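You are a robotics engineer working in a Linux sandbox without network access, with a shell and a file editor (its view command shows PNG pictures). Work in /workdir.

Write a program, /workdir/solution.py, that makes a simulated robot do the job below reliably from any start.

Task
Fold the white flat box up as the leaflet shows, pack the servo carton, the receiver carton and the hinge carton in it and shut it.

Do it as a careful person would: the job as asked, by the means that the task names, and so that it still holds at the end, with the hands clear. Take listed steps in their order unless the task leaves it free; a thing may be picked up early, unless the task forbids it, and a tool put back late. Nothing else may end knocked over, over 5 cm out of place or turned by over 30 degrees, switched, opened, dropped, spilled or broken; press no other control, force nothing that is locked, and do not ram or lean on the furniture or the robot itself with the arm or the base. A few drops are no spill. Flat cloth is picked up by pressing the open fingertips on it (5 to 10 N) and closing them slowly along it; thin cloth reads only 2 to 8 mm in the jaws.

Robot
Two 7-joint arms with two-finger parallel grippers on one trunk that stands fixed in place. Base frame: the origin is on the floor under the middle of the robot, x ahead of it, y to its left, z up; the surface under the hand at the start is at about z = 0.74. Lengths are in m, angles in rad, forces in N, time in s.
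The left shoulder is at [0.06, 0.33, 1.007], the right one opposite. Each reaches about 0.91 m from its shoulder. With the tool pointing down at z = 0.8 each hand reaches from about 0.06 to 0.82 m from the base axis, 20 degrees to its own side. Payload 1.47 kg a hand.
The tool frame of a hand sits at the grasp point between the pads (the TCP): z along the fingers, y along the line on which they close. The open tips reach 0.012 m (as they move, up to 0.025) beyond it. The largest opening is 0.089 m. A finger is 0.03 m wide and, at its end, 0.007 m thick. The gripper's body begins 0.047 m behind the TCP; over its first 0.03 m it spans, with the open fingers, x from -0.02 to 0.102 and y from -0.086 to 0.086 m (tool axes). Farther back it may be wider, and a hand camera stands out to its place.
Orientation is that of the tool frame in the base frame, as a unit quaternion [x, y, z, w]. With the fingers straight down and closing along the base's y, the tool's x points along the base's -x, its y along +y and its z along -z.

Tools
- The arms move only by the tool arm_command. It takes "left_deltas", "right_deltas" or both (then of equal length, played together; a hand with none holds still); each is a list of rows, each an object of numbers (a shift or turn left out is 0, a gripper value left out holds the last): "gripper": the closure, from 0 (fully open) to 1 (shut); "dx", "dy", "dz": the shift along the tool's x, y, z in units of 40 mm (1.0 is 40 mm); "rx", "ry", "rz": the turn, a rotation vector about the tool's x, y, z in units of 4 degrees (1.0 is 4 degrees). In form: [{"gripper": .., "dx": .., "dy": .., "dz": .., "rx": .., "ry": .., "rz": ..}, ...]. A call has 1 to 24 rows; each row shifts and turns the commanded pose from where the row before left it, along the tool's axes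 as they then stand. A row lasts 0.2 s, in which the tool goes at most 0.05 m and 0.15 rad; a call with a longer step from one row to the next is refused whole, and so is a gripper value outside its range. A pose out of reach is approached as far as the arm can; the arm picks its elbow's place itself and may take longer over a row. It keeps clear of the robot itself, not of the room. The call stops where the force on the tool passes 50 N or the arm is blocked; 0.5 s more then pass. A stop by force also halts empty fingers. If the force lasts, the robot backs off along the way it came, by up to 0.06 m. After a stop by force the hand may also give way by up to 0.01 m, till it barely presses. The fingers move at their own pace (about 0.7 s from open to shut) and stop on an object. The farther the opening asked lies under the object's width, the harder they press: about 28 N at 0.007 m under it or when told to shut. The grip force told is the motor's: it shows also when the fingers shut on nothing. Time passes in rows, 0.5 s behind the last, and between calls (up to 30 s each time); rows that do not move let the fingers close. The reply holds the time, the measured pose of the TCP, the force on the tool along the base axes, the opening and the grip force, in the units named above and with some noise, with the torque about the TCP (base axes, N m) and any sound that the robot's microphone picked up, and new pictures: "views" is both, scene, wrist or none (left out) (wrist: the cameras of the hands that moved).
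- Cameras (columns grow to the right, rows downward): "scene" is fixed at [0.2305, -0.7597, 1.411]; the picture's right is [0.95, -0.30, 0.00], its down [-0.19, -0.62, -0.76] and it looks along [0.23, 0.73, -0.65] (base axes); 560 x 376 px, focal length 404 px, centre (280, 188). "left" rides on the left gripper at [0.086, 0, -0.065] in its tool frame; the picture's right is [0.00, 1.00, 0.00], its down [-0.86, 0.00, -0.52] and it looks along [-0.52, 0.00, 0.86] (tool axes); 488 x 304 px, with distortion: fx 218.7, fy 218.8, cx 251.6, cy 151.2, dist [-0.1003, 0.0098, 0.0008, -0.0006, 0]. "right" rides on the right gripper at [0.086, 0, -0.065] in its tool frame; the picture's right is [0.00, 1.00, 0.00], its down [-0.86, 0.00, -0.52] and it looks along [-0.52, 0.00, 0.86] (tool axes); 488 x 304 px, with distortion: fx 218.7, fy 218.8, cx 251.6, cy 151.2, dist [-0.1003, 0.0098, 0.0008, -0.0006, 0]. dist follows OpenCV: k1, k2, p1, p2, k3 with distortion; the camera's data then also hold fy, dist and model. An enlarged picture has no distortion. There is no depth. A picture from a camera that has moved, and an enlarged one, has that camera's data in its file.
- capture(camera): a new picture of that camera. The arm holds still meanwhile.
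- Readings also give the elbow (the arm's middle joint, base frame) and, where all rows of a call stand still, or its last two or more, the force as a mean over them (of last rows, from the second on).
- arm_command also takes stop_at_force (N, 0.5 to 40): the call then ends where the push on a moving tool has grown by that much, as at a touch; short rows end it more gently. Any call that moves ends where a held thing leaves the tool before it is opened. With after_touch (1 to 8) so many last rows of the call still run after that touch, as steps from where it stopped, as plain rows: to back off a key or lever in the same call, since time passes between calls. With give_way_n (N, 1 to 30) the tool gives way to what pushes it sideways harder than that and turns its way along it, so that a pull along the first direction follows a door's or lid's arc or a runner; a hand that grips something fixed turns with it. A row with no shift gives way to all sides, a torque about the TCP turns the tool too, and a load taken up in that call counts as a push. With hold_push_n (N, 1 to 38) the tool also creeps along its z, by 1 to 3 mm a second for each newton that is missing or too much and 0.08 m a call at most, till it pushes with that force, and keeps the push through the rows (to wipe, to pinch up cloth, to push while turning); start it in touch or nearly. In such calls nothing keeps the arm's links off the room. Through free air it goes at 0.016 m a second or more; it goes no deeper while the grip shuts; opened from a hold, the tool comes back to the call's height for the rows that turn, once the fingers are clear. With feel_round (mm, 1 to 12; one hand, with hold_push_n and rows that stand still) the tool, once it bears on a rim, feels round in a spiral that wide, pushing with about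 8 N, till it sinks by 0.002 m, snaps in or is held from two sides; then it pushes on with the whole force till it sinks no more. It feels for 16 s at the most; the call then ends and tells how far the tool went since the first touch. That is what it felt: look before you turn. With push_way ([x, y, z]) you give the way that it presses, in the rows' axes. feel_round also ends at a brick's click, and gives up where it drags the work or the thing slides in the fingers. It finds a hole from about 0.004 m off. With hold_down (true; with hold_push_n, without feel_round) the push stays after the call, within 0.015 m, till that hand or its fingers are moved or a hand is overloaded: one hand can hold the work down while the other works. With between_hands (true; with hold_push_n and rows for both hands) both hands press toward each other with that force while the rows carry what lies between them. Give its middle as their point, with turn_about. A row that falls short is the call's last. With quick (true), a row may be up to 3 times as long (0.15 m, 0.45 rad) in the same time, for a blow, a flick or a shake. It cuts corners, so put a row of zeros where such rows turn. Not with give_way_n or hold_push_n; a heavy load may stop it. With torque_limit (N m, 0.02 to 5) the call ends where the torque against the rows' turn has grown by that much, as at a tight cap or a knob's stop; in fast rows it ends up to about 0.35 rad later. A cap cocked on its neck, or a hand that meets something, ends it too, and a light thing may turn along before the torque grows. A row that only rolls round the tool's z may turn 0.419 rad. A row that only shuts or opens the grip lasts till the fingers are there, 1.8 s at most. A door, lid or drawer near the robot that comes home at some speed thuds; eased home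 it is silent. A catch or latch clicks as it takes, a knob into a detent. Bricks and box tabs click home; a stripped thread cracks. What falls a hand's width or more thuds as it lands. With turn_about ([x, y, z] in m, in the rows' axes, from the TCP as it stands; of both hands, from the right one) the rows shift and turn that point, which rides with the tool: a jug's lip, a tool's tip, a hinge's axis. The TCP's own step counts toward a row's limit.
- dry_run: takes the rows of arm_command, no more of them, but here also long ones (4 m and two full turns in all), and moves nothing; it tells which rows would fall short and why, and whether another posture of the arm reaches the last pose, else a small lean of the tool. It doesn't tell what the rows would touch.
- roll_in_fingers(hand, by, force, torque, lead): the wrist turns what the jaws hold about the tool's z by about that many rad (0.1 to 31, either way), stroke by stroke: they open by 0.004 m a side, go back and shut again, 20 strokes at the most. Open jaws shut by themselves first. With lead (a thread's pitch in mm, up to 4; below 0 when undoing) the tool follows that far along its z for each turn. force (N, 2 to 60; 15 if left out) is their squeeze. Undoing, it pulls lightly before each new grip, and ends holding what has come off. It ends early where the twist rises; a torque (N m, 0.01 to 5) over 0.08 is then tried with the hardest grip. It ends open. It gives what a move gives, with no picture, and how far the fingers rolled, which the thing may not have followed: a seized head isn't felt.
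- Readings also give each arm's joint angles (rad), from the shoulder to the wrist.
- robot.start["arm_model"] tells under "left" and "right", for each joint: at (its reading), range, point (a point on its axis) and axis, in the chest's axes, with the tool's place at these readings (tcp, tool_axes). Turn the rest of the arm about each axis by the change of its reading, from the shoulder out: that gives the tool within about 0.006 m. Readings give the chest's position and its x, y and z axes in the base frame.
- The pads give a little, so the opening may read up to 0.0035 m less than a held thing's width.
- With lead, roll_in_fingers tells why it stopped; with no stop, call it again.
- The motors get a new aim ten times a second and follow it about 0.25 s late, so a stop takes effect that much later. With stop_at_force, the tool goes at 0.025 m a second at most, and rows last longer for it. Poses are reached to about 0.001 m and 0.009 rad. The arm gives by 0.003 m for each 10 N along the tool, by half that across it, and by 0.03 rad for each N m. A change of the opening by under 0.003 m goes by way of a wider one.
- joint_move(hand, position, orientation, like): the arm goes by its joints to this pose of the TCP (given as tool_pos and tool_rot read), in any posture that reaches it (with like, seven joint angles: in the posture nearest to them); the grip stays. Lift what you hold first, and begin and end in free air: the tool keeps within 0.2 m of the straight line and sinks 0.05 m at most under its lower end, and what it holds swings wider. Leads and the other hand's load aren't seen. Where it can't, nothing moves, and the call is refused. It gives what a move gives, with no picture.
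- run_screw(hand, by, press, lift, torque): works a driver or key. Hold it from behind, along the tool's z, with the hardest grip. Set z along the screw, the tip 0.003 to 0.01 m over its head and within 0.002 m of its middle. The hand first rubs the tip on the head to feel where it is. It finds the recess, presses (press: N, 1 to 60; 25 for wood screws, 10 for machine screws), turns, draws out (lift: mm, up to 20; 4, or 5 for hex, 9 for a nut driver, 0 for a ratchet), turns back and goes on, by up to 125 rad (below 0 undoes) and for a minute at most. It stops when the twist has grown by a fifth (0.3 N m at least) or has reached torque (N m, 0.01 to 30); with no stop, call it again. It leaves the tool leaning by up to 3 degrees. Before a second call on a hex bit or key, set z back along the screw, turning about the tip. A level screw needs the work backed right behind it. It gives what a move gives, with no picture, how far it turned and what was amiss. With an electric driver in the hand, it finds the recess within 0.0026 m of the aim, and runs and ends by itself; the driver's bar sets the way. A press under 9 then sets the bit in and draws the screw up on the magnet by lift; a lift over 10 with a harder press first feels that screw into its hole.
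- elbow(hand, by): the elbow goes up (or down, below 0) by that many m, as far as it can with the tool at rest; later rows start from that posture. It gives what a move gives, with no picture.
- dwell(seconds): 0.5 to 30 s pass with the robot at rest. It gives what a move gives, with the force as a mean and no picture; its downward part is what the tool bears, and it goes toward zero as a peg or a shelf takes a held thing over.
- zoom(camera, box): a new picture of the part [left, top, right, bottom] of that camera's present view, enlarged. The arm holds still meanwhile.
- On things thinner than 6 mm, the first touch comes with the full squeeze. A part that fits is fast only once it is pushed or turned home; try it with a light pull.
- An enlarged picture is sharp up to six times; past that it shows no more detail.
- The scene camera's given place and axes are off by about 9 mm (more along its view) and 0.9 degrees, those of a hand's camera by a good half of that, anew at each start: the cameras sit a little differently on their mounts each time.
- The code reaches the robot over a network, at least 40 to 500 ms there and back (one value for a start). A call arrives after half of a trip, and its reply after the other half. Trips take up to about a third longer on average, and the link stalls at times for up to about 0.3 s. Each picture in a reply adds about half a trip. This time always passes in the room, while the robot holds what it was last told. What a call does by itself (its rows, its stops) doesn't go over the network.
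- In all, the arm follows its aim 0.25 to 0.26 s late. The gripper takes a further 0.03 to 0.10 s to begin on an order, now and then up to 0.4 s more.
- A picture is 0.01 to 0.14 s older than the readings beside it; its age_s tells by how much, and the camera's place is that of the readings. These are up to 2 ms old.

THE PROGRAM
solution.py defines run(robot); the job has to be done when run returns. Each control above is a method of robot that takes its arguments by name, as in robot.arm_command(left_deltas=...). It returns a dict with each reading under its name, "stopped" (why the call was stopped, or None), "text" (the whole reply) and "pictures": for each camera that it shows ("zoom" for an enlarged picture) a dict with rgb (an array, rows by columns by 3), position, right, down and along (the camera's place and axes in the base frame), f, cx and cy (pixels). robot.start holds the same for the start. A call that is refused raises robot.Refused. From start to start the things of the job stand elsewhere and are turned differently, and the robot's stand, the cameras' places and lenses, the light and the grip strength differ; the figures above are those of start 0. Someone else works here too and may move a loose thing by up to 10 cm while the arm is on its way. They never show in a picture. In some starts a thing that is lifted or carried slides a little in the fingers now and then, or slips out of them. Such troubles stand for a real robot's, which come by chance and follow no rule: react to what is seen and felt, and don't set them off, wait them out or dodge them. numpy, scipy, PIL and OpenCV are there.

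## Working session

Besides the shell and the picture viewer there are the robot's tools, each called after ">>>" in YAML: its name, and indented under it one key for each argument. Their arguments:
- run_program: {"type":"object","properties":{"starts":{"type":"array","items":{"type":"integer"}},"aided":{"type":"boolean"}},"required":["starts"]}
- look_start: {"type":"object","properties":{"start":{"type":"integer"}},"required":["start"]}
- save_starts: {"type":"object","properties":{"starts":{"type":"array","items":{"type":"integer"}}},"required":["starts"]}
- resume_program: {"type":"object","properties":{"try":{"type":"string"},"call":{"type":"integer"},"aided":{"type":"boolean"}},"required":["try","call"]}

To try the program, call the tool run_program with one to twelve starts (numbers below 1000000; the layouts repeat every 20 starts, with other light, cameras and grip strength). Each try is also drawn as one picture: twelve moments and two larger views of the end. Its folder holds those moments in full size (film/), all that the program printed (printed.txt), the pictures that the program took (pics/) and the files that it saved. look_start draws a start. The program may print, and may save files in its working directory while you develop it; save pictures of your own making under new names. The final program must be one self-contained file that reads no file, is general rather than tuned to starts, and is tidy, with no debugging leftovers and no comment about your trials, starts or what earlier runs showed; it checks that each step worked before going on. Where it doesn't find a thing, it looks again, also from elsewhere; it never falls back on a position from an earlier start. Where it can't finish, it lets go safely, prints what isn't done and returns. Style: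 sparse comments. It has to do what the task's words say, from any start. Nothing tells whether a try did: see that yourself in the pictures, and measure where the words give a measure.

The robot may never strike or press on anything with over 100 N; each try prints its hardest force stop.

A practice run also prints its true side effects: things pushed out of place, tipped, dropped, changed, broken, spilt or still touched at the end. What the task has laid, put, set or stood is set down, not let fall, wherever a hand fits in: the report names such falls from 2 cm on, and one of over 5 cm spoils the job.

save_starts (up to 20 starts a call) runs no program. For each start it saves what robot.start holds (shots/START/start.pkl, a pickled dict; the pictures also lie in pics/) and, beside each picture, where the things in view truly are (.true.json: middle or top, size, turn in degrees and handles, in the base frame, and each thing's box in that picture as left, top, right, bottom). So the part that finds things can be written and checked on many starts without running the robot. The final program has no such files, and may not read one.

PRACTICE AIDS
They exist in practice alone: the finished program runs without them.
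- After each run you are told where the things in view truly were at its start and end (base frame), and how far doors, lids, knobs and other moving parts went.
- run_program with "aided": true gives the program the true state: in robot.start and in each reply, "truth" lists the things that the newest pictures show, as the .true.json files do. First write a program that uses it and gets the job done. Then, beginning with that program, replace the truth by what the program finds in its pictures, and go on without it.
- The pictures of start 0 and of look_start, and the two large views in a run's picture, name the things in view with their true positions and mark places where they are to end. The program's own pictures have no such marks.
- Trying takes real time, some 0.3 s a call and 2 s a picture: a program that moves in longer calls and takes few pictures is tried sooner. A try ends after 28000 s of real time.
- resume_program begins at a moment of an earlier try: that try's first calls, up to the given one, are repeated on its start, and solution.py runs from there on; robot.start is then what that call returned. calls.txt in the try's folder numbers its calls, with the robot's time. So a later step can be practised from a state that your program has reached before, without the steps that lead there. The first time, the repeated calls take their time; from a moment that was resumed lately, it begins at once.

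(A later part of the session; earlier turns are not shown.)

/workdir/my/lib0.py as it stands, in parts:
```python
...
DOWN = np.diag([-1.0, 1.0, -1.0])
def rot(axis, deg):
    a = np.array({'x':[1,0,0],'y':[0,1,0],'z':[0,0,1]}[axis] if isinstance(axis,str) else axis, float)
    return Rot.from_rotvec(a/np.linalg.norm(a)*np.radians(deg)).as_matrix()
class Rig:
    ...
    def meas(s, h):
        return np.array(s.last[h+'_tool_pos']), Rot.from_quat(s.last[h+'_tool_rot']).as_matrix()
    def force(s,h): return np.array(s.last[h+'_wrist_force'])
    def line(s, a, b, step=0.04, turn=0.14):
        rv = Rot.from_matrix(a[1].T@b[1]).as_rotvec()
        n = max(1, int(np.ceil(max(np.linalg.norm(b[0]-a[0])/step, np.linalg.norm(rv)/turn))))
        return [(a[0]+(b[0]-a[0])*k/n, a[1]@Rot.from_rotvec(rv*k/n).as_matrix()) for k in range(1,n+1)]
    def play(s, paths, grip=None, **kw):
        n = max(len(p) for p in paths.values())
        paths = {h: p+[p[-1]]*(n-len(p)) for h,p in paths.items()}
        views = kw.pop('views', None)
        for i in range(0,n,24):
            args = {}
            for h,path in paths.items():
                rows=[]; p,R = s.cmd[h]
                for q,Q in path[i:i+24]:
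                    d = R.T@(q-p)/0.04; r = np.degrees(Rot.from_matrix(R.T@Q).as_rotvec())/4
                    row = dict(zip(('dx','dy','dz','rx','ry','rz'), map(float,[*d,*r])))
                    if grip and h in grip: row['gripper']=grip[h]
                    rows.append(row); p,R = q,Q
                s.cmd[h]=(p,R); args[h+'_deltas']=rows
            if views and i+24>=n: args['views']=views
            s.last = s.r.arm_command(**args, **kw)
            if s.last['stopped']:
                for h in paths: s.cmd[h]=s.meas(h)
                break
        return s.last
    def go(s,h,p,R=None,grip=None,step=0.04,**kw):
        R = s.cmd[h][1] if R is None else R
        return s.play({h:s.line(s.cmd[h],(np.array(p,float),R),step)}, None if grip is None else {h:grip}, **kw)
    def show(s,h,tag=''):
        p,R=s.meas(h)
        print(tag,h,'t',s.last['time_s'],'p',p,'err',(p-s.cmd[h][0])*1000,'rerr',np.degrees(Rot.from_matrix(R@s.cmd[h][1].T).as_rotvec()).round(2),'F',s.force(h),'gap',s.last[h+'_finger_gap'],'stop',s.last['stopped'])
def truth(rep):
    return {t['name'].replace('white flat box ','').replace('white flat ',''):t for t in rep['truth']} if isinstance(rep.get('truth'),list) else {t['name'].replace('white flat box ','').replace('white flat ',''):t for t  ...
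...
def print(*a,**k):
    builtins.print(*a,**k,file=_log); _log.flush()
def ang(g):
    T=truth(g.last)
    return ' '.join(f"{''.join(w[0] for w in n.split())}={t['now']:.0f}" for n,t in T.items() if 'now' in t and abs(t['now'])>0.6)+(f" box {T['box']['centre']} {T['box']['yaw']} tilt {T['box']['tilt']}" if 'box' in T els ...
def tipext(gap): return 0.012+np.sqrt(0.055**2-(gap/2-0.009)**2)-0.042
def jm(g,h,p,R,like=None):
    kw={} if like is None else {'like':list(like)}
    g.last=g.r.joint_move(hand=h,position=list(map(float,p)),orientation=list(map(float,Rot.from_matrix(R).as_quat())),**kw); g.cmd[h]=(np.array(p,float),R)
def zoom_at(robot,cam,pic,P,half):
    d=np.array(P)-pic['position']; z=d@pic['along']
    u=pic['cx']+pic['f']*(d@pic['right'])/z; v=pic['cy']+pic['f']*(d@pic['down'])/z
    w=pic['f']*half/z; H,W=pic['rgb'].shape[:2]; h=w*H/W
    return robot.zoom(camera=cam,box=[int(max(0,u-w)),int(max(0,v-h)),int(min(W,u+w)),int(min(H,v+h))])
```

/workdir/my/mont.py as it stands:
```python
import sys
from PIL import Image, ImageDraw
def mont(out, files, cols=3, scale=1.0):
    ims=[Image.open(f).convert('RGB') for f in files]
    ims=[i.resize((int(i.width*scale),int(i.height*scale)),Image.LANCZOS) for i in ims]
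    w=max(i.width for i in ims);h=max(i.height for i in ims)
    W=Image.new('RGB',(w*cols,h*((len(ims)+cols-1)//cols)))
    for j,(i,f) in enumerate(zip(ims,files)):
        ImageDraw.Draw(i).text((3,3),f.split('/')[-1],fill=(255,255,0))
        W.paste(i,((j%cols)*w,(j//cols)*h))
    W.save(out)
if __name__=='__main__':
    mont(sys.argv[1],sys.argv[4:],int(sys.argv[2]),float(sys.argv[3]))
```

```bash
cd /workdir; d=$(ls -d runs/* | tail -1); ls $d $d/pics; cat $d/log.txt
```

```text
runs/004_start3:
calls.txt
film
film.png
log.txt
pics
printed.txt
solution.py

runs/004_start3/pics:
000_left.json
000_left.png
000_right.json
000_right.png
000_scene.json
000_scene.png
002_zoom.json
002_zoom.png
004_zoom.json
004_zoom.png
007_zoom.json
007_zoom.png
012_zoom.json
012_zoom.png
013_zoom.json
013_zoom.png
016_zoom.json
016_zoom.png
017_zoom.json
017_zoom.png
019_zoom.json
019_zoom.png
020_zoom.json
020_zoom.png
029_zoom.json
029_zoom.png
042_zoom.json
042_zoom.png
 right t 1.9 p [0.5303 0.033  0.946 ] err [-8.7305 -7.9452  6.149 ] rerr [ 0.22 -2.71 -0.06] F [-0.4  0.6 -0.3] gap 0.0889 stop None
 right t 4.1 p [ 0.5251 -0.127   0.9455] err [-8.3466 -8.0426  5.649 ] rerr [ 0.36 -2.71  0.02] F [ 0.   0.  -0.2] gap 0.0889 stop None
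 right t 6.6 p [ 0.5207 -0.2873  0.9447] err [-7.1627 -8.4401  4.849 ] rerr [ 0.22 -2.71 -0.06] F [ 0.7 -0.1  0.5] gap 0.0889 stop None
 right t 12.9 p [ 0.4146 -0.1891  0.8817] err [-5.4 -9.1  1.7] rerr [-0.   -2.75 -0.11] F [ 0.1 -0.7 -0.8] gap 0.0001 stop None
 right t 17.1 p [ 0.4155 -0.1886  0.8804] err [-4.5 -8.6  0.4] rerr [ 0.08 -2.68  0.08] F [ 0.3 -0.7  0.7] gap 0.0001 stop None
 right t 19.6 p [ 0.4154 -0.1891  0.8805] err [-4.6 -9.1  0.5] rerr [ 0.16 -2.59  0.16] F [-0.7 -0.6 -0.1] gap 0.089 stop None
[0.234, 0.445, 0.309, 1.99, 0.325, 0.592, 1.778]
 left t 26.3 p [0.5282 0.0187 0.7708] err [0. 0. 0.] rerr [0. 0. 0.] F [-0.7  0.4  0.2] gap 0.0 stop stopped in row 6 (left hand): the force on the tool changed by as much as was asked; the commanded pose now lies on the row's line, as far along as the tool got
 left t 27.3 p [0.5299 0.018  0.7705] err [ 1.7 -0.7  7.7] rerr [-0.01 -0.32  0.06] F [-3.4  2.9 12.4] gap 0.0 stop None
 right t 32.2 p [ 0.3256 -0.073   0.7645] err [0. 0. 0.] rerr [0. 0. 0.] F [-0.7 -0.9 -0.4] gap 0.0 stop stopped in row 8 (right hand): the force on the tool changed by as much as was asked; the commanded pose now lies on the row's line, as far along as the tool got
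 right t 34.6 p [ 0.3324 -0.0709  0.7646] err [0. 0. 0.] rerr [0. 0. 0.] F [ 0.6 -0.1 -0.8] gap 0.0 stop stopped in row 5 (right hand): the force on the tool changed by as much as was asked; the commanded pose now lies on the row's line, as far along as the tool got
 box [0.497, -0.05, 0.741] 178.0 tilt 0
x0 -162.73604032253934 z0 24.499999999999964
0 right t 36.8 p [ 0.3323 -0.0621  0.7646] err [-1.3645  1.2433  0.1   ] rerr [0.08 0.08 0.  ] F [-0.3 -0.5  0.3] gap 0.0 stop None
 box [0.497, -0.05, 0.741] 178.0 tilt 0
3 right t 37.8 p [ 0.332  -0.062   0.7665] err [-1.7378  1.3459 -0.6953] rerr [0.08 0.08 0.  ] F [-0.2  0.5 -0.6] gap 0.0 stop None
 box [0.497, -0.05, 0.741] 178.0 tilt 0
6 right t 38.9 p [ 0.3321 -0.0622  0.77  ] err [-1.8574  1.1535  0.1168] rerr [0. 0. 0.] F [0.6 0.6 0.5] gap 0.0 stop None
 box [0.497, -0.05, 0.741] 178.0 tilt 0
10 right t 40.1 p [ 0.3328 -0.0628  0.7733] err [-1.6768  0.5717 -0.1429] rerr [0.08 0.08 0.  ] F [ 0.  -1.   0.3] gap 0.0 stop None
 box [0.497, -0.05, 0.741] 178.0 tilt 0
15 right t 41.4 p [ 0.3336 -0.0619  0.7785] err [-1.8864  1.5069  0.6708] rerr [0. 0. 0.] F [-0.2  0.   0.3] gap 0.0 stop None
 box [0.498, -0.05, 0.742] 178.0 tilt 0
20 right t 42.6 p [ 0.3354 -0.062   0.7824] err [-1.489   1.4559  0.286 ] rerr [0. 0. 0.] F [-0.7 -0.2 -0.9] gap 0.0 stop None
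 box [0.498, -0.05, 0.742] 178.0 tilt 0
30 right t 44.3 p [ 0.3387 -0.0625  0.7906] err [-2.1278  1.0935  0.35  ] rerr [0. 0. 0.] F [-0.1 -0.7  0.7] gap 0.0 stop None
 box [0.498, -0.05, 0.742] 178.0 tilt 0
40 right t 45.9 p [ 0.3449 -0.0626  0.7982] err [-1.2735  1.1801  0.5964] rerr [0. 0. 0.] F [-0.1 -0.5 -0.6] gap 0.0 stop None
 box [0.498, -0.05, 0.742] 178.0 tilt 0
50 right t 47.6 p [ 0.3512 -0.0629  0.8045] err [-1.5637  1.1103  0.5487] rerr [0.08 0.08 0.  ] F [ 0.2  0.3 -0.9] gap 0.0 stop None
 box [0.498, -0.05, 0.741] 178.0 tilt 0
-120 right t 50.8 p [ 0.3739 -0.0636  0.7948] err [-1.4751  1.1999  0.3   ] rerr [0. 0. 0.] F [-0.1 -0.6 -0.1] gap 0.0 stop None
 box [0.498, -0.05, 0.741] 178.0 tilt 0
-110 right t 52.5 p [ 0.3845 -0.0638  0.7945] err [-0.869   1.3489  0.    ] rerr [0.08 0.08 0.  ] F [ 0.8  0.8 -0.2] gap 0.0 stop None
 box [0.498, -0.05, 0.741] 178.0 tilt 0
-105 right t 53.8 p [ 0.3888 -0.0643  0.7943] err [-1.566   1.0234 -0.2   ] rerr [0.08 0.08 0.  ] F [-0.4 -0.5  0.5] gap 0.0 stop None
 box [0.498, -0.05, 0.741] 178.0 tilt 0
-105 right t 55.8 p [ 0.3337 -0.0624  0.7947] err [-1.6995  1.0039  0.2   ] rerr [0. 0. 0.] F [ 0.2 -0.2  0.1] gap 0.0 stop None
 box [0.498, -0.05, 0.742] 178.0 tilt 0
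 box [0.498, -0.05, 0.741] 178.0 tilt 0
 box [0.498, -0.05, 0.741] 178.0 tilt 0
 box [0.498, -0.05, 0.741] 178.0 tilt 0
```

```bash
cd /workdir && python3 my/mont.py my/m.png 3 1 runs/004_start3/pics/0{02,04,07,12,16,19,13,17,20}_zoom.png; cat runs/004_start3/calls.txt | head -12; for i in 02 12 13 16 19; do cat runs/004_start3/pics/0${i}_zoom.json; echo; done
```

```text
1 1.9 s arm_command
2 2.2 s zoom
3 4.1 s arm_command
4 4.5 s zoom
5 6.6 s arm_command
6 6.9 s zoom
7 8.7 s arm_command
8 11.9 s joint_move
9 12.9 s arm_command
10 13.2 s zoom
11 13.7 s zoom
12 17.1 s arm_command
{"position": [0.486, 0.0332, 1.0439], "right": [0.0013, 1.0, 0.0025], "down": [0.9989, -0.0014, 0.0461], "along": [0.0461, 0.0025, -0.9989], "f": 227.1, "cx": 242.7, "cy": 156.1, "age_s": 0.044}
{"position": [0.42, 0.1601, 0.8994], "right": [1.0, -0.0018, 0.0006], "down": [-0.0006, -0.0029, 1.0], "along": [-0.0018, -1.0, -0.003], "f": 823.2, "cx": 242.1, "cy": 154.8, "age_s": 0.037}
{"position": [0.42, 0.1601, 0.8994], "right": [1.0, -0.0018, 0.0006], "down": [-0.0006, -0.003, 1.0], "along": [-0.0018, -1.0, -0.0031], "f": 306.9, "cx": 237.2, "cy": 63.5, "age_s": 0.015}
{"position": [0.42, 0.1601, 0.8994], "right": [1.0, -0.0019, 0.0006], "down": [-0.0006, -0.0029, 1.0], "along": [-0.0019, -1.0, -0.003], "f": 823.2, "cx": 242.1, "cy": 154.8, "age_s": 0.02}
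{"position": [0.42, 0.1601, 0.8994], "right": [1.0, -0.0018, 0.0005], "down": [-0.0005, -0.0029, 1.0], "along": [-0.0018, -1.0, -0.003], "f": 823.2, "cx": 242.1, "cy": 154.8, "age_s": 0.041}
```

View /workdir/my/m.png

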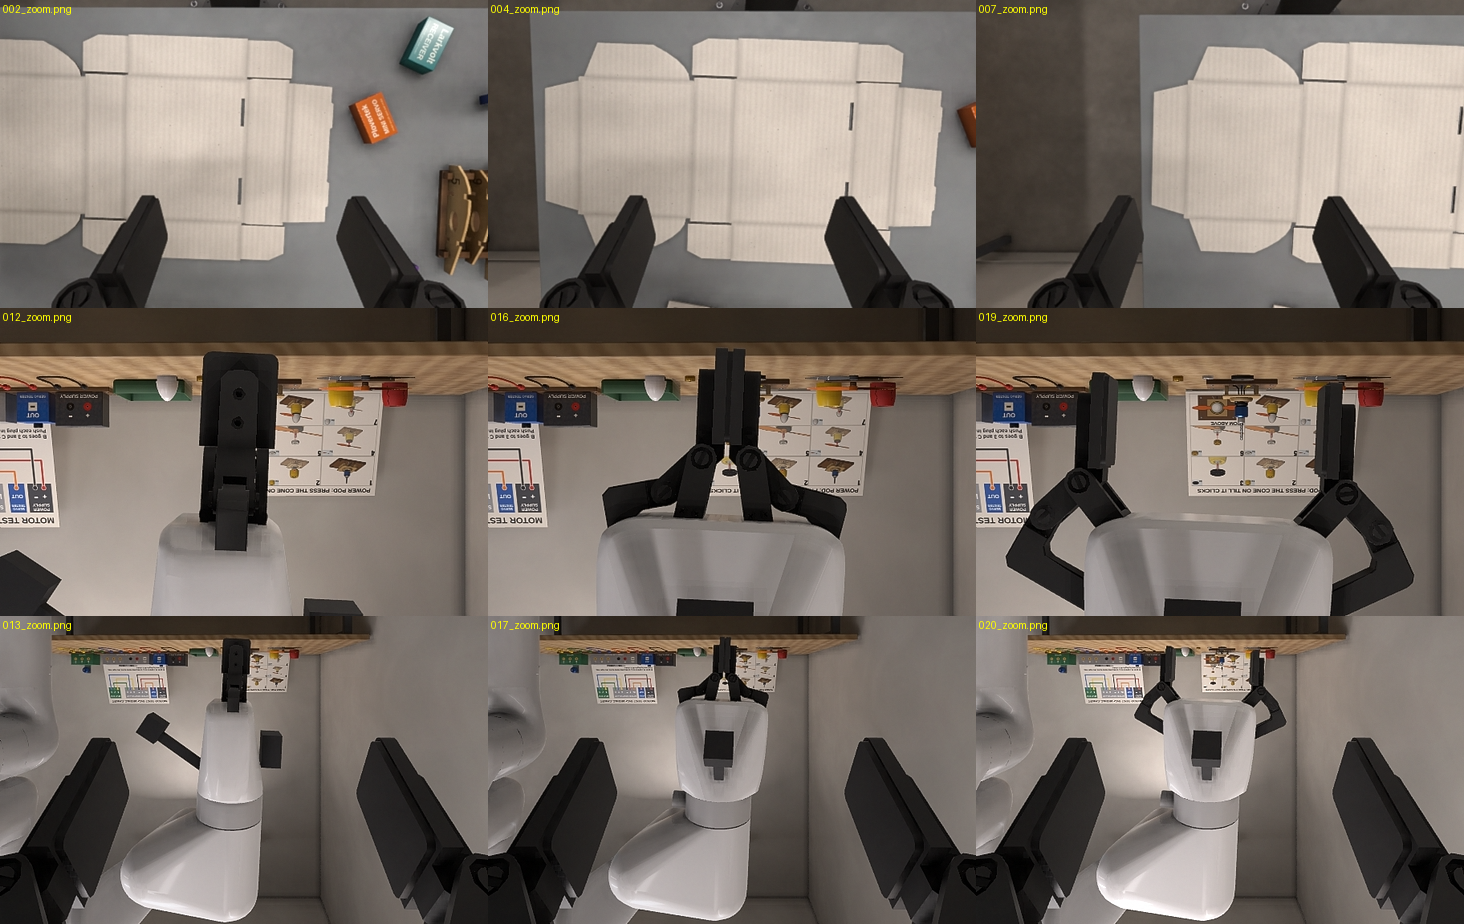

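```bash
cd /workdir && python3 - <<'E'
s=open('my/lib0.py').read()
s=s.replace("""            if s.last['stopped']:
""","""            ex=[l for l in s.last['text'].split('\\n') if not l.startswith(('left_','right_','chest','time_s','left joints','right joints'))]
            if ex: print('   NOTE',ex)
            if s.last['stopped']:
""")
s=s.replace(""",'gap',s.last[h+'_finger_gap'],'stop',s.last['stopped'])""",")").replace("(p-s.cmd[h][0])*1000","((p-s.cmd[h][0])*1000).round(1)").replace(".round(2)",".round(1)")
open('my/lib0.py','w').write(s)
E
cat > my/e3.py <<'E'
def run(robot):
    g=Rig(robot)
    T=truth(robot.start); c=np.array(T['box']['centre']); c[2]=0.74; B=rot('z',T['box']['yaw']-180)
    W=lambda x,y,z: c+B@np.array([x,y,z])/1000
    sc=robot.start['pictures']['scene']
    Rv=rot('y',31.2)@DOWN
    cam=W(0,90,300); g.show('right')
    g.go('right',cam-Rv@[0.086,0,-0.065],Rv); g.show('right')
    g.go('right',g.cmd['right'][0]); g.show('right')
    RR=B@rot('z',-90)@DOWN
    jm(g,'right',W(-170,-20,80),RR)
    RL=B@rot('x',-20)@rot('z',-90)@DOWN
    jm(g,'left',W(30,30,80),RL,[0.6,0.3,0,2,0,0.8,2]); print(g.last['left_joint angles'])
    g.go('left',W(30,30,20)-RL[:,2]*tipext(0),grip=1)
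    g.go('left',W(30,30,0)-RL[:,2]*tipext(0),stop_at_force=3,step=0.003); g.show('left')
    g.go('left',g.cmd['left'][0]-[0,0,0.012]); g.show('left')
    g.go('right',W(-170,-20,40),RR,grip=1)
    g.go('right',W(-170,-20,25),step=0.004); g.show('right')
    z0=25
    g.last=zoom_at(robot,'scene',sc,W(-50,0,0),0.16)|g.last
    for x in (-160,-158,-156,-155,-154,-153,-152):
        g.go('right',W(x,-20,z0),step=0.004); g.show('right',x); print(ang(g))
    x0=-152
    r=53.5
    for a in (3,6,10,15,20,30,40,50):
        g.go('right',W(x0+r*(1-np.cos(np.radians(a))),-20,z0+(r-2)*np.sin(np.radians(a))),step=0.003); g.show('right',a); print(ang(g))
    zoom_at(robot,'scene',sc,W(-50,0,0),0.16)
    for x in (-120,-110,-105):
        g.go('right',W(x,-20,z0+30),step=0.003); g.show('right',x); print(ang(g))
    g.go('right',W(-160,-20,z0+30),step=0.01); g.show('right',x); print(ang(g))
    for i in range(3):
        g.last=robot.dwell(seconds=3); print(ang(g))
E
cat my/lib0.py my/e3.py > solution.py
```

```text
(no output)
```

>>> run_program:
  starts: [3]
  aided: true

```text
start 3: the program ran to its end; ended at 54 s after 33 calls; force stops 0; side effects: parcel is still touched; picture: runs/005_start3/film.png
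truly, at the start (base frame, m): white flat box middle [0.496, -0.049, 0.741], turned 178.0 degrees; servo carton middle [0.454, 0.197, 0.75], turned -156.0 degrees; white flat box inside top [0.496, -0.051, 0.743], turned 178.0 degrees; receiver carton middle [0.362, 0.263, 0.749], turned -24.0 degrees; hinge carton middle [0.672, 0.241, 0.749], turned -6.0 degrees; aileron servo middle [0.427, 0.355, 0.756], turned -82.0 degrees; wing rib middle [0.583, 0.332, 0.761], turned -90.0 degrees; wing rib middle [0.587, 0.304, 0.761], turned -90.0 degrees; wing rib middle [0.591, 0.36, 0.761], turned -90.0 degrees; wing rib middle [0.585, 0.388, 0.761], turned -90.0 degrees; wing rib middle [0.59, 0.416, 0.761], turned -90.0 degrees; white flat box right side middle [0.373, -0.045, 0.741], turned to 0.0 degrees (shut 90.0, open 0.0); root brace middle [0.447, 0.465, 0.752], turned -90.0 degrees; wing rib middle [0.582, 0.444, 0.761], turned -90.0 degrees; white flat box back wall middle [0.493, -0.158, 0.741], turned to -0.0 degrees (shut 90.0, open 0.0); servo mount middle [0.391, 0.465, 0.755], turned -90.0 degrees
truly, at the end (base frame, m): white flat box middle [0.499, -0.051, 0.741], turned 178.0 degrees; servo carton middle [0.454, 0.197, 0.75], turned -156.0 degrees; white flat box inside top [0.499, -0.053, 0.743], turned 178.0 degrees; receiver carton middle [0.362, 0.263, 0.749], turned -24.0 degrees; hinge carton middle [0.672, 0.241, 0.749], turned -6.0 degrees; white flat box right side middle [0.376, -0.047, 0.741], turned to 0.0 degrees (shut 90.0, open 0.0); white flat box front wall middle [0.503, 0.057, 0.742], turned to 0.0 degrees (shut 90.0, open 0.0); white flat box left side middle [0.622, -0.056, 0.742], turned to 0.0 degrees (shut 90.0, open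 0.0); white flat box wall top middle [0.504, 0.087, 0.742], turned to -0.0 degrees (shut 90.0, open 0.0); white flat box right back ear middle [0.372, -0.154, 0.742], turned to 0.0 degrees (shut 90.0, open 0.0); white flat box left front ear middle [0.626, 0.052, 0.742], turned to 0.0 degrees (shut 90.0, open 0.0); white flat box inner wall middle [0.505, 0.116, 0.742], turned to -0.0 degrees (shut 90.0, open 0.0); white flat box right front ear middle [0.38, 0.061, 0.742], turned to 0.0 degrees (shut 90.0, open 0.0); white flat box back wall middle [0.495, -0.159, 0.741], turned to 0.0 degrees (shut 90.0, open 0.0); white flat box left back ear middle [0.618, -0.163, 0.742], turned to 0.0 degrees (shut 90.0, open 0.0); white flat box right lid wing middle [0.379, -0.261, 0.742], turned to 0.0 degrees (shut 90.0, open 0.0)
truly, parts that move: white flat box right side turns from 90 (shut) to 0 (open) degrees: 0 at the start, 0 to 0.1 on the way, 0 at the end; white flat box back wall turns from 90 (shut) to 0 (open) degrees: -0 at the start, -0 to -0 on the way, 0 at the end; white flat box front wall turns from 90 (shut) to 0 (open) degrees: -0 at the start, -0 to -0 on the way, 0 at the end; white flat box wall top turns from 90 (shut) to 0 (open) degrees: -0 at the start, -0 to -0 on the way, -0 at the end; white flat box inner wall turns from 90 (shut) to 0 (open) degrees: -0 at the start, -0 to -0 on the way, -0 at the end; white flat box left front ear turns from 90 (shut) to 0 (open) degrees: -0 at the start, -0 to -0 on the way, 0 at the end; white flat box left side turns from 90 (shut) to 0 (open) degrees: 0 at the start, 0 to 0 on the way, 0 at the end; white flat box right front ear turns from 90 (shut) to 0 (open) degrees: -0 at the start, -0 to -0 on the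 way, 0 at the end
```

```bash
cd /workdir; d=$(ls -d runs/* | tail -1); cat $d/log.txt
```

```text
 right t 0.0 p [ 0.46   -0.0497  1.0192] err [0. 0. 0.] rerr [0. 0. 0.] F [ 0.2 -0.5  0.4]
   NOTE ['right hand out of reach, approached as far as the arm can: row 4 (row 4: the arm is stretched; short by 0.013 m and 0.052 rad)']
 right t 2.1 p [0.531  0.0325 0.9456] err [-8.  -8.4  5.7] rerr [ 0.2 -3.   0.2] F [ 0.1 -0.1 -0.2]
 right t 3.2 p [0.5309 0.0325 0.9458] err [-8.1 -8.4  5.9] rerr [ 0.2 -3.   0.2] F [-0.1  0.5 -0.1]
[0.305, 0.48, 0.29, 1.937, 0.305, 0.586, 1.845]
   NOTE ["stopped in row 6 (left hand): the force on the tool changed by as much as was asked; the commanded pose now lies on the row's line, as far along as the tool got"]
 left t 12.7 p [ 0.5272 -0.0113  0.7709] err [0. 0. 0.] rerr [0. 0. 0.] F [-0.1  0.3  1. ]
 left t 13.7 p [ 0.5294 -0.013   0.7705] err [ 2.2 -1.7 11.6] rerr [-0.1 -0.6  0. ] F [-4.6  3.7 17.5]
 right t 16.3 p [ 0.3244 -0.0627  0.7654] err [-1.   0.4  0.4] rerr [ 0.2 -0.   0.1] F [-0.5  0.3  0.5]
-160 right t 18.2 p [ 0.3345 -0.0633  0.7653] err [-0.9  0.1  0.3] rerr [ 0.2 -0.   0.1] F [ 0.3 -0.9 -0.2]
 box [0.498, -0.051, 0.741] 178.0 tilt 0
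-158 right t 19.2 p [ 0.3364 -0.0637  0.7656] err [-1.  -0.2  0.6] rerr [ 0.2 -0.   0.1] F [ 0.1  0.  -0.8]
 box [0.498, -0.051, 0.741] 178.0 tilt 0
-156 right t 20.2 p [ 0.3392 -0.0632  0.7647] err [-0.2  0.3 -0.3] rerr [ 0.2 -0.   0.1] F [ 0.4 -1.4 -1.1]
 box [0.498, -0.051, 0.741] 178.0 tilt 0
-155 right t 21.2 p [ 0.3401 -0.0635  0.7648] err [-0.3  0.1 -0.2] rerr [ 0.2 -0.   0.1] F [ 0.6 -0.4  0.6]
 box [0.498, -0.051, 0.741] 178.0 tilt 0
-154 right t 22.3 p [ 0.3414 -0.0633  0.7652] err [0.  0.3 0.2] rerr [ 0.2 -0.   0.1] F [ 0.1  0.3 -0.7]
 box [0.498, -0.051, 0.741] 178.0 tilt 0
-153 right t 23.4 p [ 0.3417 -0.0637  0.7652] err [-0.7 -0.1  0.2] rerr [ 0.2 -0.   0.1] F [ 0.1 -0.5  0.4]
 box [0.498, -0.051, 0.741] 178.0 tilt 0
-152 right t 24.4 p [ 0.3426 -0.0636  0.766 ] err [-0.8  0.1  1. ] rerr [ 0.2 -0.   0.1] F [ 0.5 -0.1  1.4]
 box [0.498, -0.051, 0.741] 178.0 tilt 0
3 right t 25.4 p [ 0.3427 -0.0631  0.768 ] err [-0.8  0.6  0.3] rerr [ 0.2 -0.   0.1] F [0.  0.1 0.8]
 box [0.498, -0.051, 0.741] 178.0 tilt 0
6 right t 26.4 p [ 0.3432 -0.0634  0.7712] err [-0.5  0.3  0.8] rerr [ 0.1 -0.1  0.1] F [0.  0.  0.7]
 box [0.498, -0.051, 0.741] 178.0 tilt 0
10 right t 27.7 p [ 0.3443 -0.0634  0.7742] err [0.1 0.3 0.3] rerr [ 0.2 -0.   0.1] F [ 0.3  0.4 -0.3]
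 box [0.498, -0.051, 0.741] 178.0 tilt 0
15 right t 29.0 p [ 0.3451 -0.0634  0.7788] err [-0.1  0.3  0.5] rerr [ 0.1 -0.1  0.1] F [-0.4 -0.6 -0.3]
 box [0.498, -0.051, 0.741] 178.0 tilt 0
20 right t 30.2 p [ 0.3465 -0.0635  0.7831] err [-0.1  0.3  0.5] rerr [ 0.1 -0.1  0.1] F [ 0.5 -0.6 -1.7]
 box [0.499, -0.051, 0.741] 178.0 tilt 0
30 right t 31.9 p [ 0.3506 -0.0636  0.7912] err [0.  0.3 0.5] rerr [ 0.1 -0.1  0.1] F [-0.2 -0.4 -0.3]
 box [0.499, -0.051, 0.741] 178.0 tilt 0
40 right t 33.5 p [ 0.3559 -0.0648  0.7987] err [-0.  -0.7  0.6] rerr [ 0.1 -0.1  0.1] F [ 0.4 -0.4  0.4]
 box [0.499, -0.051, 0.741] 178.0 tilt 0
50 right t 35.3 p [ 0.3621 -0.0636  0.8046] err [-0.4  0.8  0.1] rerr [ 0.1 -0.1  0.1] F [-0.3  0.5 -0.1]
 box [0.499, -0.051, 0.741] 178.0 tilt 0
-120 right t 37.8 p [ 0.3756 -0.0643  0.7944] err [ 0.2  0.5 -0.6] rerr [ 0.2 -0.   0.1] F [-0.5 -0.5 -0.5]
 box [0.499, -0.051, 0.741] 178.0 tilt 0
-110 right t 39.5 p [ 0.3847 -0.065   0.7952] err [-0.7  0.1  0.2] rerr [ 0.2 -0.   0.1] F [-0.4 -0.2 -0.8]
 box [0.499, -0.051, 0.741] 178.0 tilt 0
-105 right t 40.8 p [ 0.39   -0.0653  0.7948] err [-0.4  0.  -0.2] rerr [ 0.2 -0.   0.1] F [ 0.5  0.5 -0.7]
 box [0.499, -0.051, 0.741] 178.0 tilt 0
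-105 right t 42.8 p [ 0.334  -0.0628  0.7949] err [-1.4  0.6 -0.1] rerr [ 0.1 -0.1  0.1] F [0.2 0.1 0.6]
 box [0.499, -0.051, 0.741] 178.0 tilt 0
 box [0.499, -0.051, 0.741] 178.0 tilt 0
 box [0.499, -0.051, 0.741] 178.0 tilt 0
 box [0.499, -0.051, 0.741] 178.0 tilt 0
```

```bash
cd /workdir && python3 - <<'E'
s=open('my/e3.py').read()
s=s.replace("""    g.go('right',cam-Rv@[0.086,0,-0.065],Rv); g.show('right')
    g.go('right',g.cmd['right'][0]); g.show('right')
""","")
s=s.replace("(-160,-158,-156,-155,-154,-153,-152)","(-154,-152,-151,-150,-149,-148)").replace("x0=-152","x0=-148").replace("z0=25","z0=24.6")
open('my/e3.py','w').write(s)
s=open('my/lib0.py').read()
s=s.replace("""        print(tag,h,'t',s.last['time_s'],'p',p,""","""        print(tag,h[0],'t',s.last['time_s'],'p',p,""").replace(""",'rerr',np.degrees(Rot.from_matrix(R@s.cmd[h][1].T).as_rotvec()).round(1)""","").replace("print('   NOTE',ex)","print('   NOTE',[e[:150] for e in ex if 'as much as was asked' not in e])")
open('my/lib0.py','w').write(s)
E
cat my/lib0.py my/e3.py > solution.py
```

```text
(no output)
```

>>> run_program:
  starts: [3]
  aided: true

```text
start 3: the program ran to its end; ended at 51 s after 30 calls; force stops 0; side effects: parcel is still touched; picture: runs/006_start3/film.png
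truly, at the start (base frame, m): white flat box middle [0.496, -0.049, 0.741], turned 178.0 degrees; servo carton middle [0.454, 0.197, 0.75], turned -156.0 degrees; white flat box inside top [0.496, -0.051, 0.743], turned 178.0 degrees; receiver carton middle [0.362, 0.263, 0.749], turned -24.0 degrees; hinge carton middle [0.672, 0.241, 0.749], turned -6.0 degrees; aileron servo middle [0.427, 0.355, 0.756], turned -82.0 degrees; wing rib middle [0.583, 0.332, 0.761], turned -90.0 degrees; wing rib middle [0.587, 0.304, 0.761], turned -90.0 degrees; wing rib middle [0.591, 0.36, 0.761], turned -90.0 degrees; wing rib middle [0.585, 0.388, 0.761], turned -90.0 degrees; wing rib middle [0.59, 0.416, 0.761], turned -90.0 degrees; white flat box right side middle [0.373, -0.045, 0.741], turned to 0.0 degrees (shut 90.0, open 0.0); root brace middle [0.447, 0.465, 0.752], turned -90.0 degrees; wing rib middle [0.582, 0.444, 0.761], turned -90.0 degrees; white flat box back wall middle [0.493, -0.158, 0.741], turned to -0.0 degrees (shut 90.0, open 0.0); servo mount middle [0.391, 0.465, 0.755], turned -90.0 degrees
truly, at the end (base frame, m): white flat box middle [0.498, -0.051, 0.741], turned 178.0 degrees; servo carton middle [0.454, 0.197, 0.75], turned -156.0 degrees; white flat box inside top [0.498, -0.052, 0.743], turned 178.0 degrees; receiver carton middle [0.362, 0.263, 0.749], turned -24.0 degrees; hinge carton middle [0.672, 0.241, 0.749], turned -6.0 degrees; white flat box right side middle [0.375, -0.046, 0.741], turned to 0.0 degrees (shut 90.0, open 0.0); white flat box front wall middle [0.502, 0.058, 0.741], turned to 0.0 degrees (shut 90.0, open 0.0); white flat box left side middle [0.621, -0.055, 0.741], turned to 0.0 degrees (shut 90.0, open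 0.0); white flat box wall top middle [0.503, 0.087, 0.742], turned to -0.0 degrees (shut 90.0, open 0.0); white flat box right back ear middle [0.371, -0.154, 0.742], turned to 0.1 degrees (shut 90.0, open 0.0); white flat box left front ear middle [0.625, 0.052, 0.742], turned to 0.0 degrees (shut 90.0, open 0.0); white flat box inner wall middle [0.505, 0.117, 0.742], turned to -0.0 degrees (shut 90.0, open 0.0); white flat box right front ear middle [0.379, 0.061, 0.742], turned to 0.0 degrees (shut 90.0, open 0.0); white flat box back wall middle [0.494, -0.159, 0.741], turned to 0.0 degrees (shut 90.0, open 0.0); white flat box left back ear middle [0.617, -0.163, 0.742], turned to 0.0 degrees (shut 90.0, open 0.0); white flat box right lid wing middle [0.378, -0.261, 0.742], turned to 0.0 degrees (shut 90.0, open 0.0)
truly, parts that move: white flat box right side turns from 90 (shut) to 0 (open) degrees: 0 at the start, 0 to 0 on the way, 0 at the end; white flat box back wall turns from 90 (shut) to 0 (open) degrees: -0 at the start, -0 to -0 on the way, 0 at the end; white flat box right back ear turns from 90 (shut) to 0 (open) degrees: 0 at the start, 0 to 0.1 on the way, 0.1 at the end; white flat box right front ear turns from 90 (shut) to 0 (open) degrees: -0 at the start, -0 to -0 on the way, 0 at the end; white flat box right lid wing turns from 90 (shut) to 0 (open) degrees: 0 at the start, 0 to 0 on the way, 0 at the end; white flat box front wall turns from 90 (shut) to 0 (open) degrees: -0 at the start, -0 to -0 on the way, 0 at the end; white flat box wall top turns from 90 (shut) to 0 (open) degrees: -0 at the start, -0 to -0 on the way, -0 at the end; white flat box inner wall turns from 90 (shut) to 0 (open) degrees: -0 at the start, -0 to -0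 on the way, -0 at the end
```

```bash
cd /workdir; d=$(ls -d runs/* | tail -1); cat $d/log.txt
```

```text
 r t 0.0 p [ 0.46   -0.0497  1.0192] err [0. 0. 0.] F [ 0.2 -0.5  0.4]
[0.305, 0.483, 0.286, 1.934, 0.312, 0.592, 1.838]
   NOTE []
 l t 9.2 p [ 0.5273 -0.0119  0.771 ] err [0. 0. 0.] F [0.1 0.9 1.2]
 l t 10.2 p [ 0.5291 -0.0131  0.7707] err [ 1.8 -1.2 11.7] F [-4.7  3.3 18.6]
 r t 13.3 p [ 0.3256 -0.0628  0.7658] err [0.2 0.3 0.8] F [-0.9  0.3 -0.3]
-154 r t 15.6 p [ 0.3408 -0.0635  0.7645] err [-0.6  0.1 -0.1] F [-0.1  0.4  1.3]
 box [0.498, -0.05, 0.741] 178.0 tilt 0
-152 r t 16.7 p [ 0.3425 -0.0636  0.7659] err [-0.9  0.1  1.3] F [-1.4  0.2  3.7]
 box [0.498, -0.05, 0.741] 178.0 tilt 0
-151 r t 17.8 p [ 0.343  -0.0635  0.7661] err [-1.4  0.2  1.5] F [-2.6 -0.9  5.8]
 box [0.498, -0.05, 0.741] 178.0 tilt 0
-150 r t 18.8 p [ 0.344  -0.0633  0.7665] err [-1.4  0.5  1.9] F [-2.8 -0.2  6.4]
 box [0.498, -0.05, 0.741] 178.0 tilt 0
-149 r t 19.9 p [ 0.3453 -0.0632  0.7666] err [-1.1  0.6  2. ] F [-3.   0.   4.3]
 box [0.498, -0.05, 0.741] 178.0 tilt 0
-148 r t 20.9 p [ 0.3465 -0.0631  0.767 ] err [-0.9  0.7  2.4] F [-2.9  0.4  6. ]
 box [0.498, -0.05, 0.741] 178.0 tilt 0
3 r t 22.0 p [ 0.3472 -0.0642  0.7672] err [-0.3 -0.4 -0.1] F [-0.5  0.5 -0.2]
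 box [0.498, -0.05, 0.741] 178.0 tilt 0
6 r t 23.0 p [ 0.3469 -0.0642  0.77  ] err [-0.8 -0.4  0. ] F [ 0.8  0.3 -1. ]
 box [0.498, -0.05, 0.741] 178.0 tilt 0
10 r t 24.3 p [ 0.3483 -0.064   0.7736] err [ 0.1 -0.1  0.1] F [-0.8  0.3 -0.1]
 box [0.498, -0.05, 0.741] 178.0 tilt 0
15 r t 25.6 p [ 0.3488 -0.0636  0.7778] err [-0.4  0.3 -0.1] F [-0.4  0.   0.7]
 box [0.498, -0.05, 0.741] 178.0 tilt 0
20 r t 26.8 p [ 0.3501 -0.0637  0.7818] err [-0.5  0.2 -0.4] F [ 0.4  0.3 -0.7]
 box [0.498, -0.051, 0.741] 178.0 tilt 0
30 r t 28.5 p [ 0.3546 -0.0638  0.7907] err [0.  0.3 0.3] F [ 0.5 -0.6  0.1]
 box [0.498, -0.051, 0.741] 178.0 tilt 0
40 r t 30.1 p [ 0.3598 -0.0641  0.7981] err [-0.1  0.2  0.4] F [0.  0.4 0.3]
 box [0.498, -0.051, 0.741] 178.0 tilt 0
50 r t 31.8 p [ 0.3666 -0.0649  0.8037] err [ 0.1 -0.4 -0.4] F [ 0.3 -1.4 -0.4]
 box [0.498, -0.051, 0.741] 178.0 tilt 0
-120 r t 34.3 p [ 0.3747 -0.0649  0.7946] err [-0.7 -0.1  0. ] F [-0.3 -0.1  0.5]
 box [0.498, -0.051, 0.741] 178.0 tilt 0
-110 r t 35.9 p [ 0.3848 -0.0654  0.7946] err [-0.6 -0.3  0. ] F [-0.2  0.4 -0.2]
 box [0.498, -0.051, 0.741] 178.0 tilt 0
-105 r t 37.2 p [ 0.3903 -0.0657  0.7949] err [-0.1 -0.4  0.3] F [0.  0.2 0.4]
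 box [0.498, -0.051, 0.741] 178.0 tilt 0
-105 r t 39.3 p [ 0.3343 -0.0633  0.7945] err [-1.1  0.1 -0.1] F [ 0.  -0.3 -0.3]
 box [0.498, -0.051, 0.741] 178.0 tilt 0
 box [0.498, -0.051, 0.741] 178.0 tilt 0
 box [0.498, -0.051, 0.741] 178.0 tilt 0
 box [0.498, -0.051, 0.741] 178.0 tilt 0
```

```bash
cd /workdir && cat > my/e4.py <<'E'
def run(robot):
    g=Rig(robot)
    T=truth(robot.start); c=np.array(T['box']['centre']); c[2]=0.74; B=rot('z',T['box']['yaw']-180)
    W=lambda x,y,z: c+B@np.array([x,y,z])/1000
    sc=robot.start['pictures']['scene']
    RR=B@rot('y',-12)@rot('z',-90)@DOWN
    print(RR)
    off=np.array([0,-0.0445,0.012]); 
    if (RR@off)[0]>0: off[1]*=-1
    P=lambda x,y,z,R=RR: W(x,y,z)-R@off
    jm(g,'right',P(-170,-30,80),RR)
    RL=B@rot('x',-20)@rot('z',-90)@DOWN
    jm(g,'left',W(20,60,80),RL,[0.6,0.3,0,2,0,0.8,2]); print(g.last['left_joint angles'])
    g.go('left',W(20,60,20)-RL[:,2]*tipext(0),grip=1)
    g.go('left',W(20,60,0)-RL[:,2]*tipext(0),stop_at_force=3,step=0.003); g.show('left')
    g.go('left',g.cmd['left'][0]-[0,0,0.012]); g.show('left')
    g.go('right',P(-160,-30,10),RR)
    g.go('right',P(-160,-30,-3),stop_at_force=2,step=0.002); g.show('right')
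    z0=(g.cmd['right'][0]+RR@off-c)[2]*1000; print('z0',z0)
    g.last=zoom_at(robot,'scene',sc,W(-50,0,0),0.16)|g.last
    for x in (-150,-148,-147,-146,-145):
        g.go('right',P(x,-30,z0),step=0.004); g.show('right',x); print(ang(g))
    x0=-145
    r=53.5
    for a in (3,6,10,15,20,30,40,50):
        g.go('right',P(x0+r*(1-np.cos(np.radians(a))),-30,z0+(r-2)*np.sin(np.radians(a))),step=0.003); g.show('right',a); print(ang(g))
    zoom_at(robot,'scene',sc,W(-50,0,0),0.16)
    for x,z in ((-110,35),(-97,35),(-160,35),(-80,35),(-160,35),(-70,30),(-160,30)):
        g.play({'right':g.line(g.cmd['right'],(P(x,-30,z),RR),0.006)+[(P(x,-30,z),RR)]*4}); g.show('right',x); print(g.last.get('right_mean force'),ang(g))
    for i in range(3):
        g.last=robot.dwell(seconds=3); print(ang(g))
E
cat my/lib0.py my/e4.py > solution.py
```

```text
(no output)
```

>>> run_program:
  starts: [3]
  aided: true

```text
start 3: the program ran to its end; ended at 69 s after 32 calls; force stops 0; side effects: parcel is still touched; picture: runs/007_start3/film.png
truly, at the start (base frame, m): white flat box middle [0.496, -0.049, 0.741], turned 178.0 degrees; servo carton middle [0.454, 0.197, 0.75], turned -156.0 degrees; white flat box inside top [0.496, -0.051, 0.743], turned 178.0 degrees; receiver carton middle [0.362, 0.263, 0.749], turned -24.0 degrees; hinge carton middle [0.672, 0.241, 0.749], turned -6.0 degrees; aileron servo middle [0.427, 0.355, 0.756], turned -82.0 degrees; wing rib middle [0.583, 0.332, 0.761], turned -90.0 degrees; wing rib middle [0.587, 0.304, 0.761], turned -90.0 degrees; wing rib middle [0.591, 0.36, 0.761], turned -90.0 degrees; wing rib middle [0.585, 0.388, 0.761], turned -90.0 degrees; wing rib middle [0.59, 0.416, 0.761], turned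 -90.0 degrees; white flat box right side middle [0.373, -0.045, 0.741], turned to 0.0 degrees (shut 90.0, open 0.0); root brace middle [0.447, 0.465, 0.752], turned -90.0 degrees; wing rib middle [0.582, 0.444, 0.761], turned -90.0 degrees; white flat box back wall middle [0.493, -0.158, 0.741], turned to -0.0 degrees (shut 90.0, open 0.0); servo mount middle [0.391, 0.465, 0.755], turned -90.0 degrees
truly, at the end (base frame, m): white flat box middle [0.5, -0.05, 0.741], turned 178.0 degrees; servo carton middle [0.454, 0.197, 0.75], turned -156.0 degrees; white flat box inside top [0.5, -0.052, 0.743], turned 178.0 degrees; receiver carton middle [0.362, 0.263, 0.749], turned -24.0 degrees; hinge carton middle [0.672, 0.241, 0.749], turned -6.0 degrees; white flat box front wall middle [0.503, 0.058, 0.742], turned to 0.0 degrees (shut 90.0, open 0.0); white flat box right side middle [0.377, -0.047, 0.742], turned to 0.6 degrees (shut 90.0, open 0.0); white flat box wall top middle [0.504, 0.088, 0.742], turned to -0.0 degrees (shut 90.0, open 0.0); white flat box right back ear middle [0.374, -0.154, 0.742], turned to -0.0 degrees (shut 90.0, open 0.0); white flat box inner wall middle [0.505, 0.117, 0.742], turned to -0.0 degrees (shut 90.0, open 0.0); white flat box left front ear middle [0.626, 0.054, 0.742], turned to 0.0 degrees (shut 90.0, open 0.0); white flat box left side middle [0.623, -0.054, 0.742], turned to 0.0 degrees (shut 90.0, open 0.0); white flat box right front ear middle [0.38, 0.061, 0.742], turned to 0.0 degrees (shut 90.0, open 0.0); white flat box back wall middle [0.497, -0.158, 0.741], turned to -0.0 degrees (shut 90.0, open 0.0); white flat box right lid wing middle [0.381, -0.261, 0.741], turned to 0.0 degrees (shut 90.0, open 0.0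); white flat box left back ear middle [0.62, -0.161, 0.742], turned to -0.0 degrees (shut 90.0, open 0.0)
truly, parts that move: white flat box right side turns from 90 (shut) to 0 (open) degrees: 0 at the start, 0 to 0.7 on the way, 0.6 at the end; white flat box back wall turns from 90 (shut) to 0 (open) degrees: -0 at the start, -0 to -0 on the way, -0 at the end; white flat box right back ear turns from 90 (shut) to 0 (open) degrees: 0 at the start, 0 to 0 on the way, -0 at the end; white flat box right front ear turns from 90 (shut) to 0 (open) degrees: -0 at the start, -0 to -0 on the way, 0 at the end; white flat box right lid wing turns from 90 (shut) to 0 (open) degrees: 0 at the start, 0 to 0 on the way, 0 at the end; white flat box front wall turns from 90 (shut) to 0 (open) degrees: -0 at the start, -0 to -0 on the way, 0 at the end; white flat box wall top turns from 90 (shut) to 0 (open) degrees: -0 at the start, -0 to -0 on the way, -0 at the end; white flat box lid turns from 90 (shut) to 0 (open) degrees: 0 at the start, 0 to 0 on the way, -0 at the end
```

```bash
cd /workdir; d=$(ls -d runs/* | tail -1); cat $d/log.txt
```

```text
[[ 0.0349  0.9776  0.2078]
 [ 0.9994 -0.0341 -0.0073]
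 [-0.      0.2079 -0.9781]]
[0.227, 0.421, 0.323, 2.033, 0.337, 0.569, 1.775]
   NOTE []
 l t 9.1 p [0.519  0.0186 0.771 ] err [0. 0. 0.] F [ 0.6 -0.5 -0.5]
 l t 10.2 p [0.5194 0.0182 0.7705] err [ 0.4 -0.4 11.5] F [-6.1  4.2 20.1]
   NOTE []
 r t 13.5 p [ 0.3761 -0.0748  0.7623] err [0. 0. 0.] F [ 0.5 -1.   1.1]
z0 1.3101585498039858
-150 r t 15.4 p [ 0.3863 -0.0752  0.7628] err [ 0.2 -0.   0.5] F [ 0.1 -0.1  0.4]
 box [0.497, -0.05, 0.741] 178.0 tilt 0
-148 r t 16.4 p [ 0.3873 -0.075   0.7626] err [-0.8  0.2  0.3] F [-0.6  0.7  0.3]
 box [0.497, -0.05, 0.741] 178.0 tilt 0
-147 r t 17.5 p [ 0.3886 -0.0748  0.7625] err [-0.5  0.5  0.2] F [-0.8 -0.9 -0.6]
 box [0.498, -0.05, 0.741] 178.0 tilt 0
-146 r t 18.5 p [ 0.3892 -0.0752  0.7625] err [-0.8  0.1  0.2] F [-0.5 -0.1  0. ]
 box [0.498, -0.05, 0.741] 178.0 tilt 0
-145 r t 19.6 p [ 0.3902 -0.0753  0.7624] err [-0.8  0.1  0.1] F [-1.5 -0.6  0.7]
 box [0.499, -0.05, 0.741] 178.0 tilt 0
3 r t 20.6 p [ 0.3916 -0.0758  0.7647] err [ 0.5 -0.4 -0.3] F [-1.   0.7  0.7]
rs=1 box [0.5, -0.05, 0.741] 178.0 tilt 0
6 r t 21.6 p [ 0.3916 -0.0756  0.7679] err [ 0.3 -0.2  0.2] F [-0.1 -0.6  0.4]
rs=1 box [0.5, -0.05, 0.741] 178.0 tilt 0
10 r t 22.9 p [ 0.3917 -0.0756  0.771 ] err [-0.2 -0.2 -0.2] F [ 1.4 -1.4  0.1]
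rs=1 box [0.5, -0.05, 0.741] 178.0 tilt 0
15 r t 24.1 p [ 0.3931 -0.0763  0.7749] err [ 0.2 -0.9 -0.7] F [0.1 0.2 0.9]
rs=1 box [0.5, -0.05, 0.741] 178.0 tilt 0
20 r t 25.5 p [ 0.3942 -0.0759  0.7792] err [-0.1 -0.4 -0.7] F [0.7 0.1 0.5]
 box [0.5, -0.05, 0.741] 178.0 tilt 0
30 r t 27.1 p [ 0.3982 -0.0752  0.7885] err [-0.   0.4  0.4] F [-0.8  0.2  0.2]
 box [0.5, -0.05, 0.741] 178.0 tilt 0
40 r t 28.7 p [ 0.4038 -0.0761  0.7955] err [ 0.2 -0.3  0.1] F [-0.1 -0.5  0.8]
 box [0.5, -0.05, 0.741] 178.0 tilt 0
50 r t 30.4 p [ 0.4098 -0.0763  0.8015] err [-0.3 -0.3 -0.3] F [-0.3  0.4 -0.3]
 box [0.5, -0.05, 0.741] 178.0 tilt 0
-110 r t 33.0 p [ 0.4255 -0.0771  0.7958] err [-0.5 -0.5 -0.2] F [-0.1 -0.2  0.6]
[-0.02, -0.09, 0.18]  box [0.5, -0.05, 0.741] 178.0 tilt 0
-97 r t 35.3 p [ 0.439  -0.0771  0.7961] err [-0.  -0.1  0.1] F [ 0.2  0.5 -0.3]
[-0.08, 0.17, 0.38]  box [0.5, -0.05, 0.741] 178.0 tilt 0
-160 r t 39.1 p [ 0.3758 -0.0753  0.7962] err [-0.3 -0.5  0.2] F [0.  0.2 0.4]
[-0.17, 0.13, 0.06]  box [0.5, -0.05, 0.741] 178.0 tilt 0
-80 r t 43.6 p [ 0.4563 -0.0775  0.7961] err [0.3 0.1 0.1] F [-0.5  0.6 -1. ]
[0.26, -0.02, -0.05]  box [0.5, -0.05, 0.741] 178.0 tilt 0
-160 r t 48.1 p [ 0.3759 -0.0751  0.7958] err [-0.2 -0.3 -0.2] F [-0.1  0.8 -0.3]
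[0.04, -0.23, -0.07]  box [0.5, -0.05, 0.741] 178.0 tilt 0
-70 r t 53.0 p [ 0.4647 -0.0779  0.7902] err [-1.3  0.1 -0.8] F [ 0.6 -0.1 -0.7]
[0.25, 0.16, 0.13]  box [0.5, -0.05, 0.741] 178.0 tilt 0
-160 r t 57.7 p [ 0.3753 -0.075   0.7897] err [-0.8 -0.2 -1.3] F [0.3 0.3 0.1]
[0.12, 0.14, 0.14]  box [0.5, -0.05, 0.741] 178.0 tilt 0
 box [0.5, -0.05, 0.741] 178.0 tilt 0
 box [0.5, -0.05, 0.741] 178.0 tilt 0
 box [0.5, -0.05, 0.741] 178.0 tilt 0
```

```bash
cd /workdir && python3 - <<'E'
s=open('my/lib0.py').read()
s=s.replace("if ex: print('   NOTE',[e[:150] for e in ex if 'as much as was asked' not in e])","ex=[e[:170] for e in ex if 'as much as was asked' not in e]\n            if ex: print('   NOTE',ex)")
open('my/lib0.py','w').write(s)
E
cat > my/e5.py <<'E'
def run(robot):
    g=Rig(robot)
    T=truth(robot.start); c=np.array(T['box']['centre']); c[2]=0.74; B=rot('z',T['box']['yaw']-180)
    W=lambda x,y,z: c+B@np.array([x,y,z])/1000
    sc=robot.start['pictures']['scene']
    spot=np.array([0.385,0.14,0.74])
    jm(g,'left',spot+[0,0,0.1],DOWN,[-0.5,0.3,0,2,0,0.8,2.6]); print(g.last['left_joint angles'])
    for grip,off,angs,ax in ((0,[0,0.0445,0.012],(3,8,15,25,35,45,55),'x'),(1,[0,0,0.0243],(0,10,25,45),'x'),(1,[0.015,0,0.0243],(5,15,30,45),'y')):
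        for a in angs:
            R=rot(ax,-a)@DOWN; o=R@off
            g.go('left',spot+[0,0,0.01]-o,R,grip=grip)
            g.go('left',spot+[0,0,-0.004]-o,stop_at_force=2,step=0.002)
            p,Rm=g.meas('left'); print(grip,ax,a,'h',round((p+Rm@off-spot)[2]*1000,2),g.force('left'),g.last['left_finger_gap'])
            g.go('left',spot+[0,0,0.02]-o)
E
cat my/lib0.py my/e5.py > solution.py
```

```text
(no output)
```

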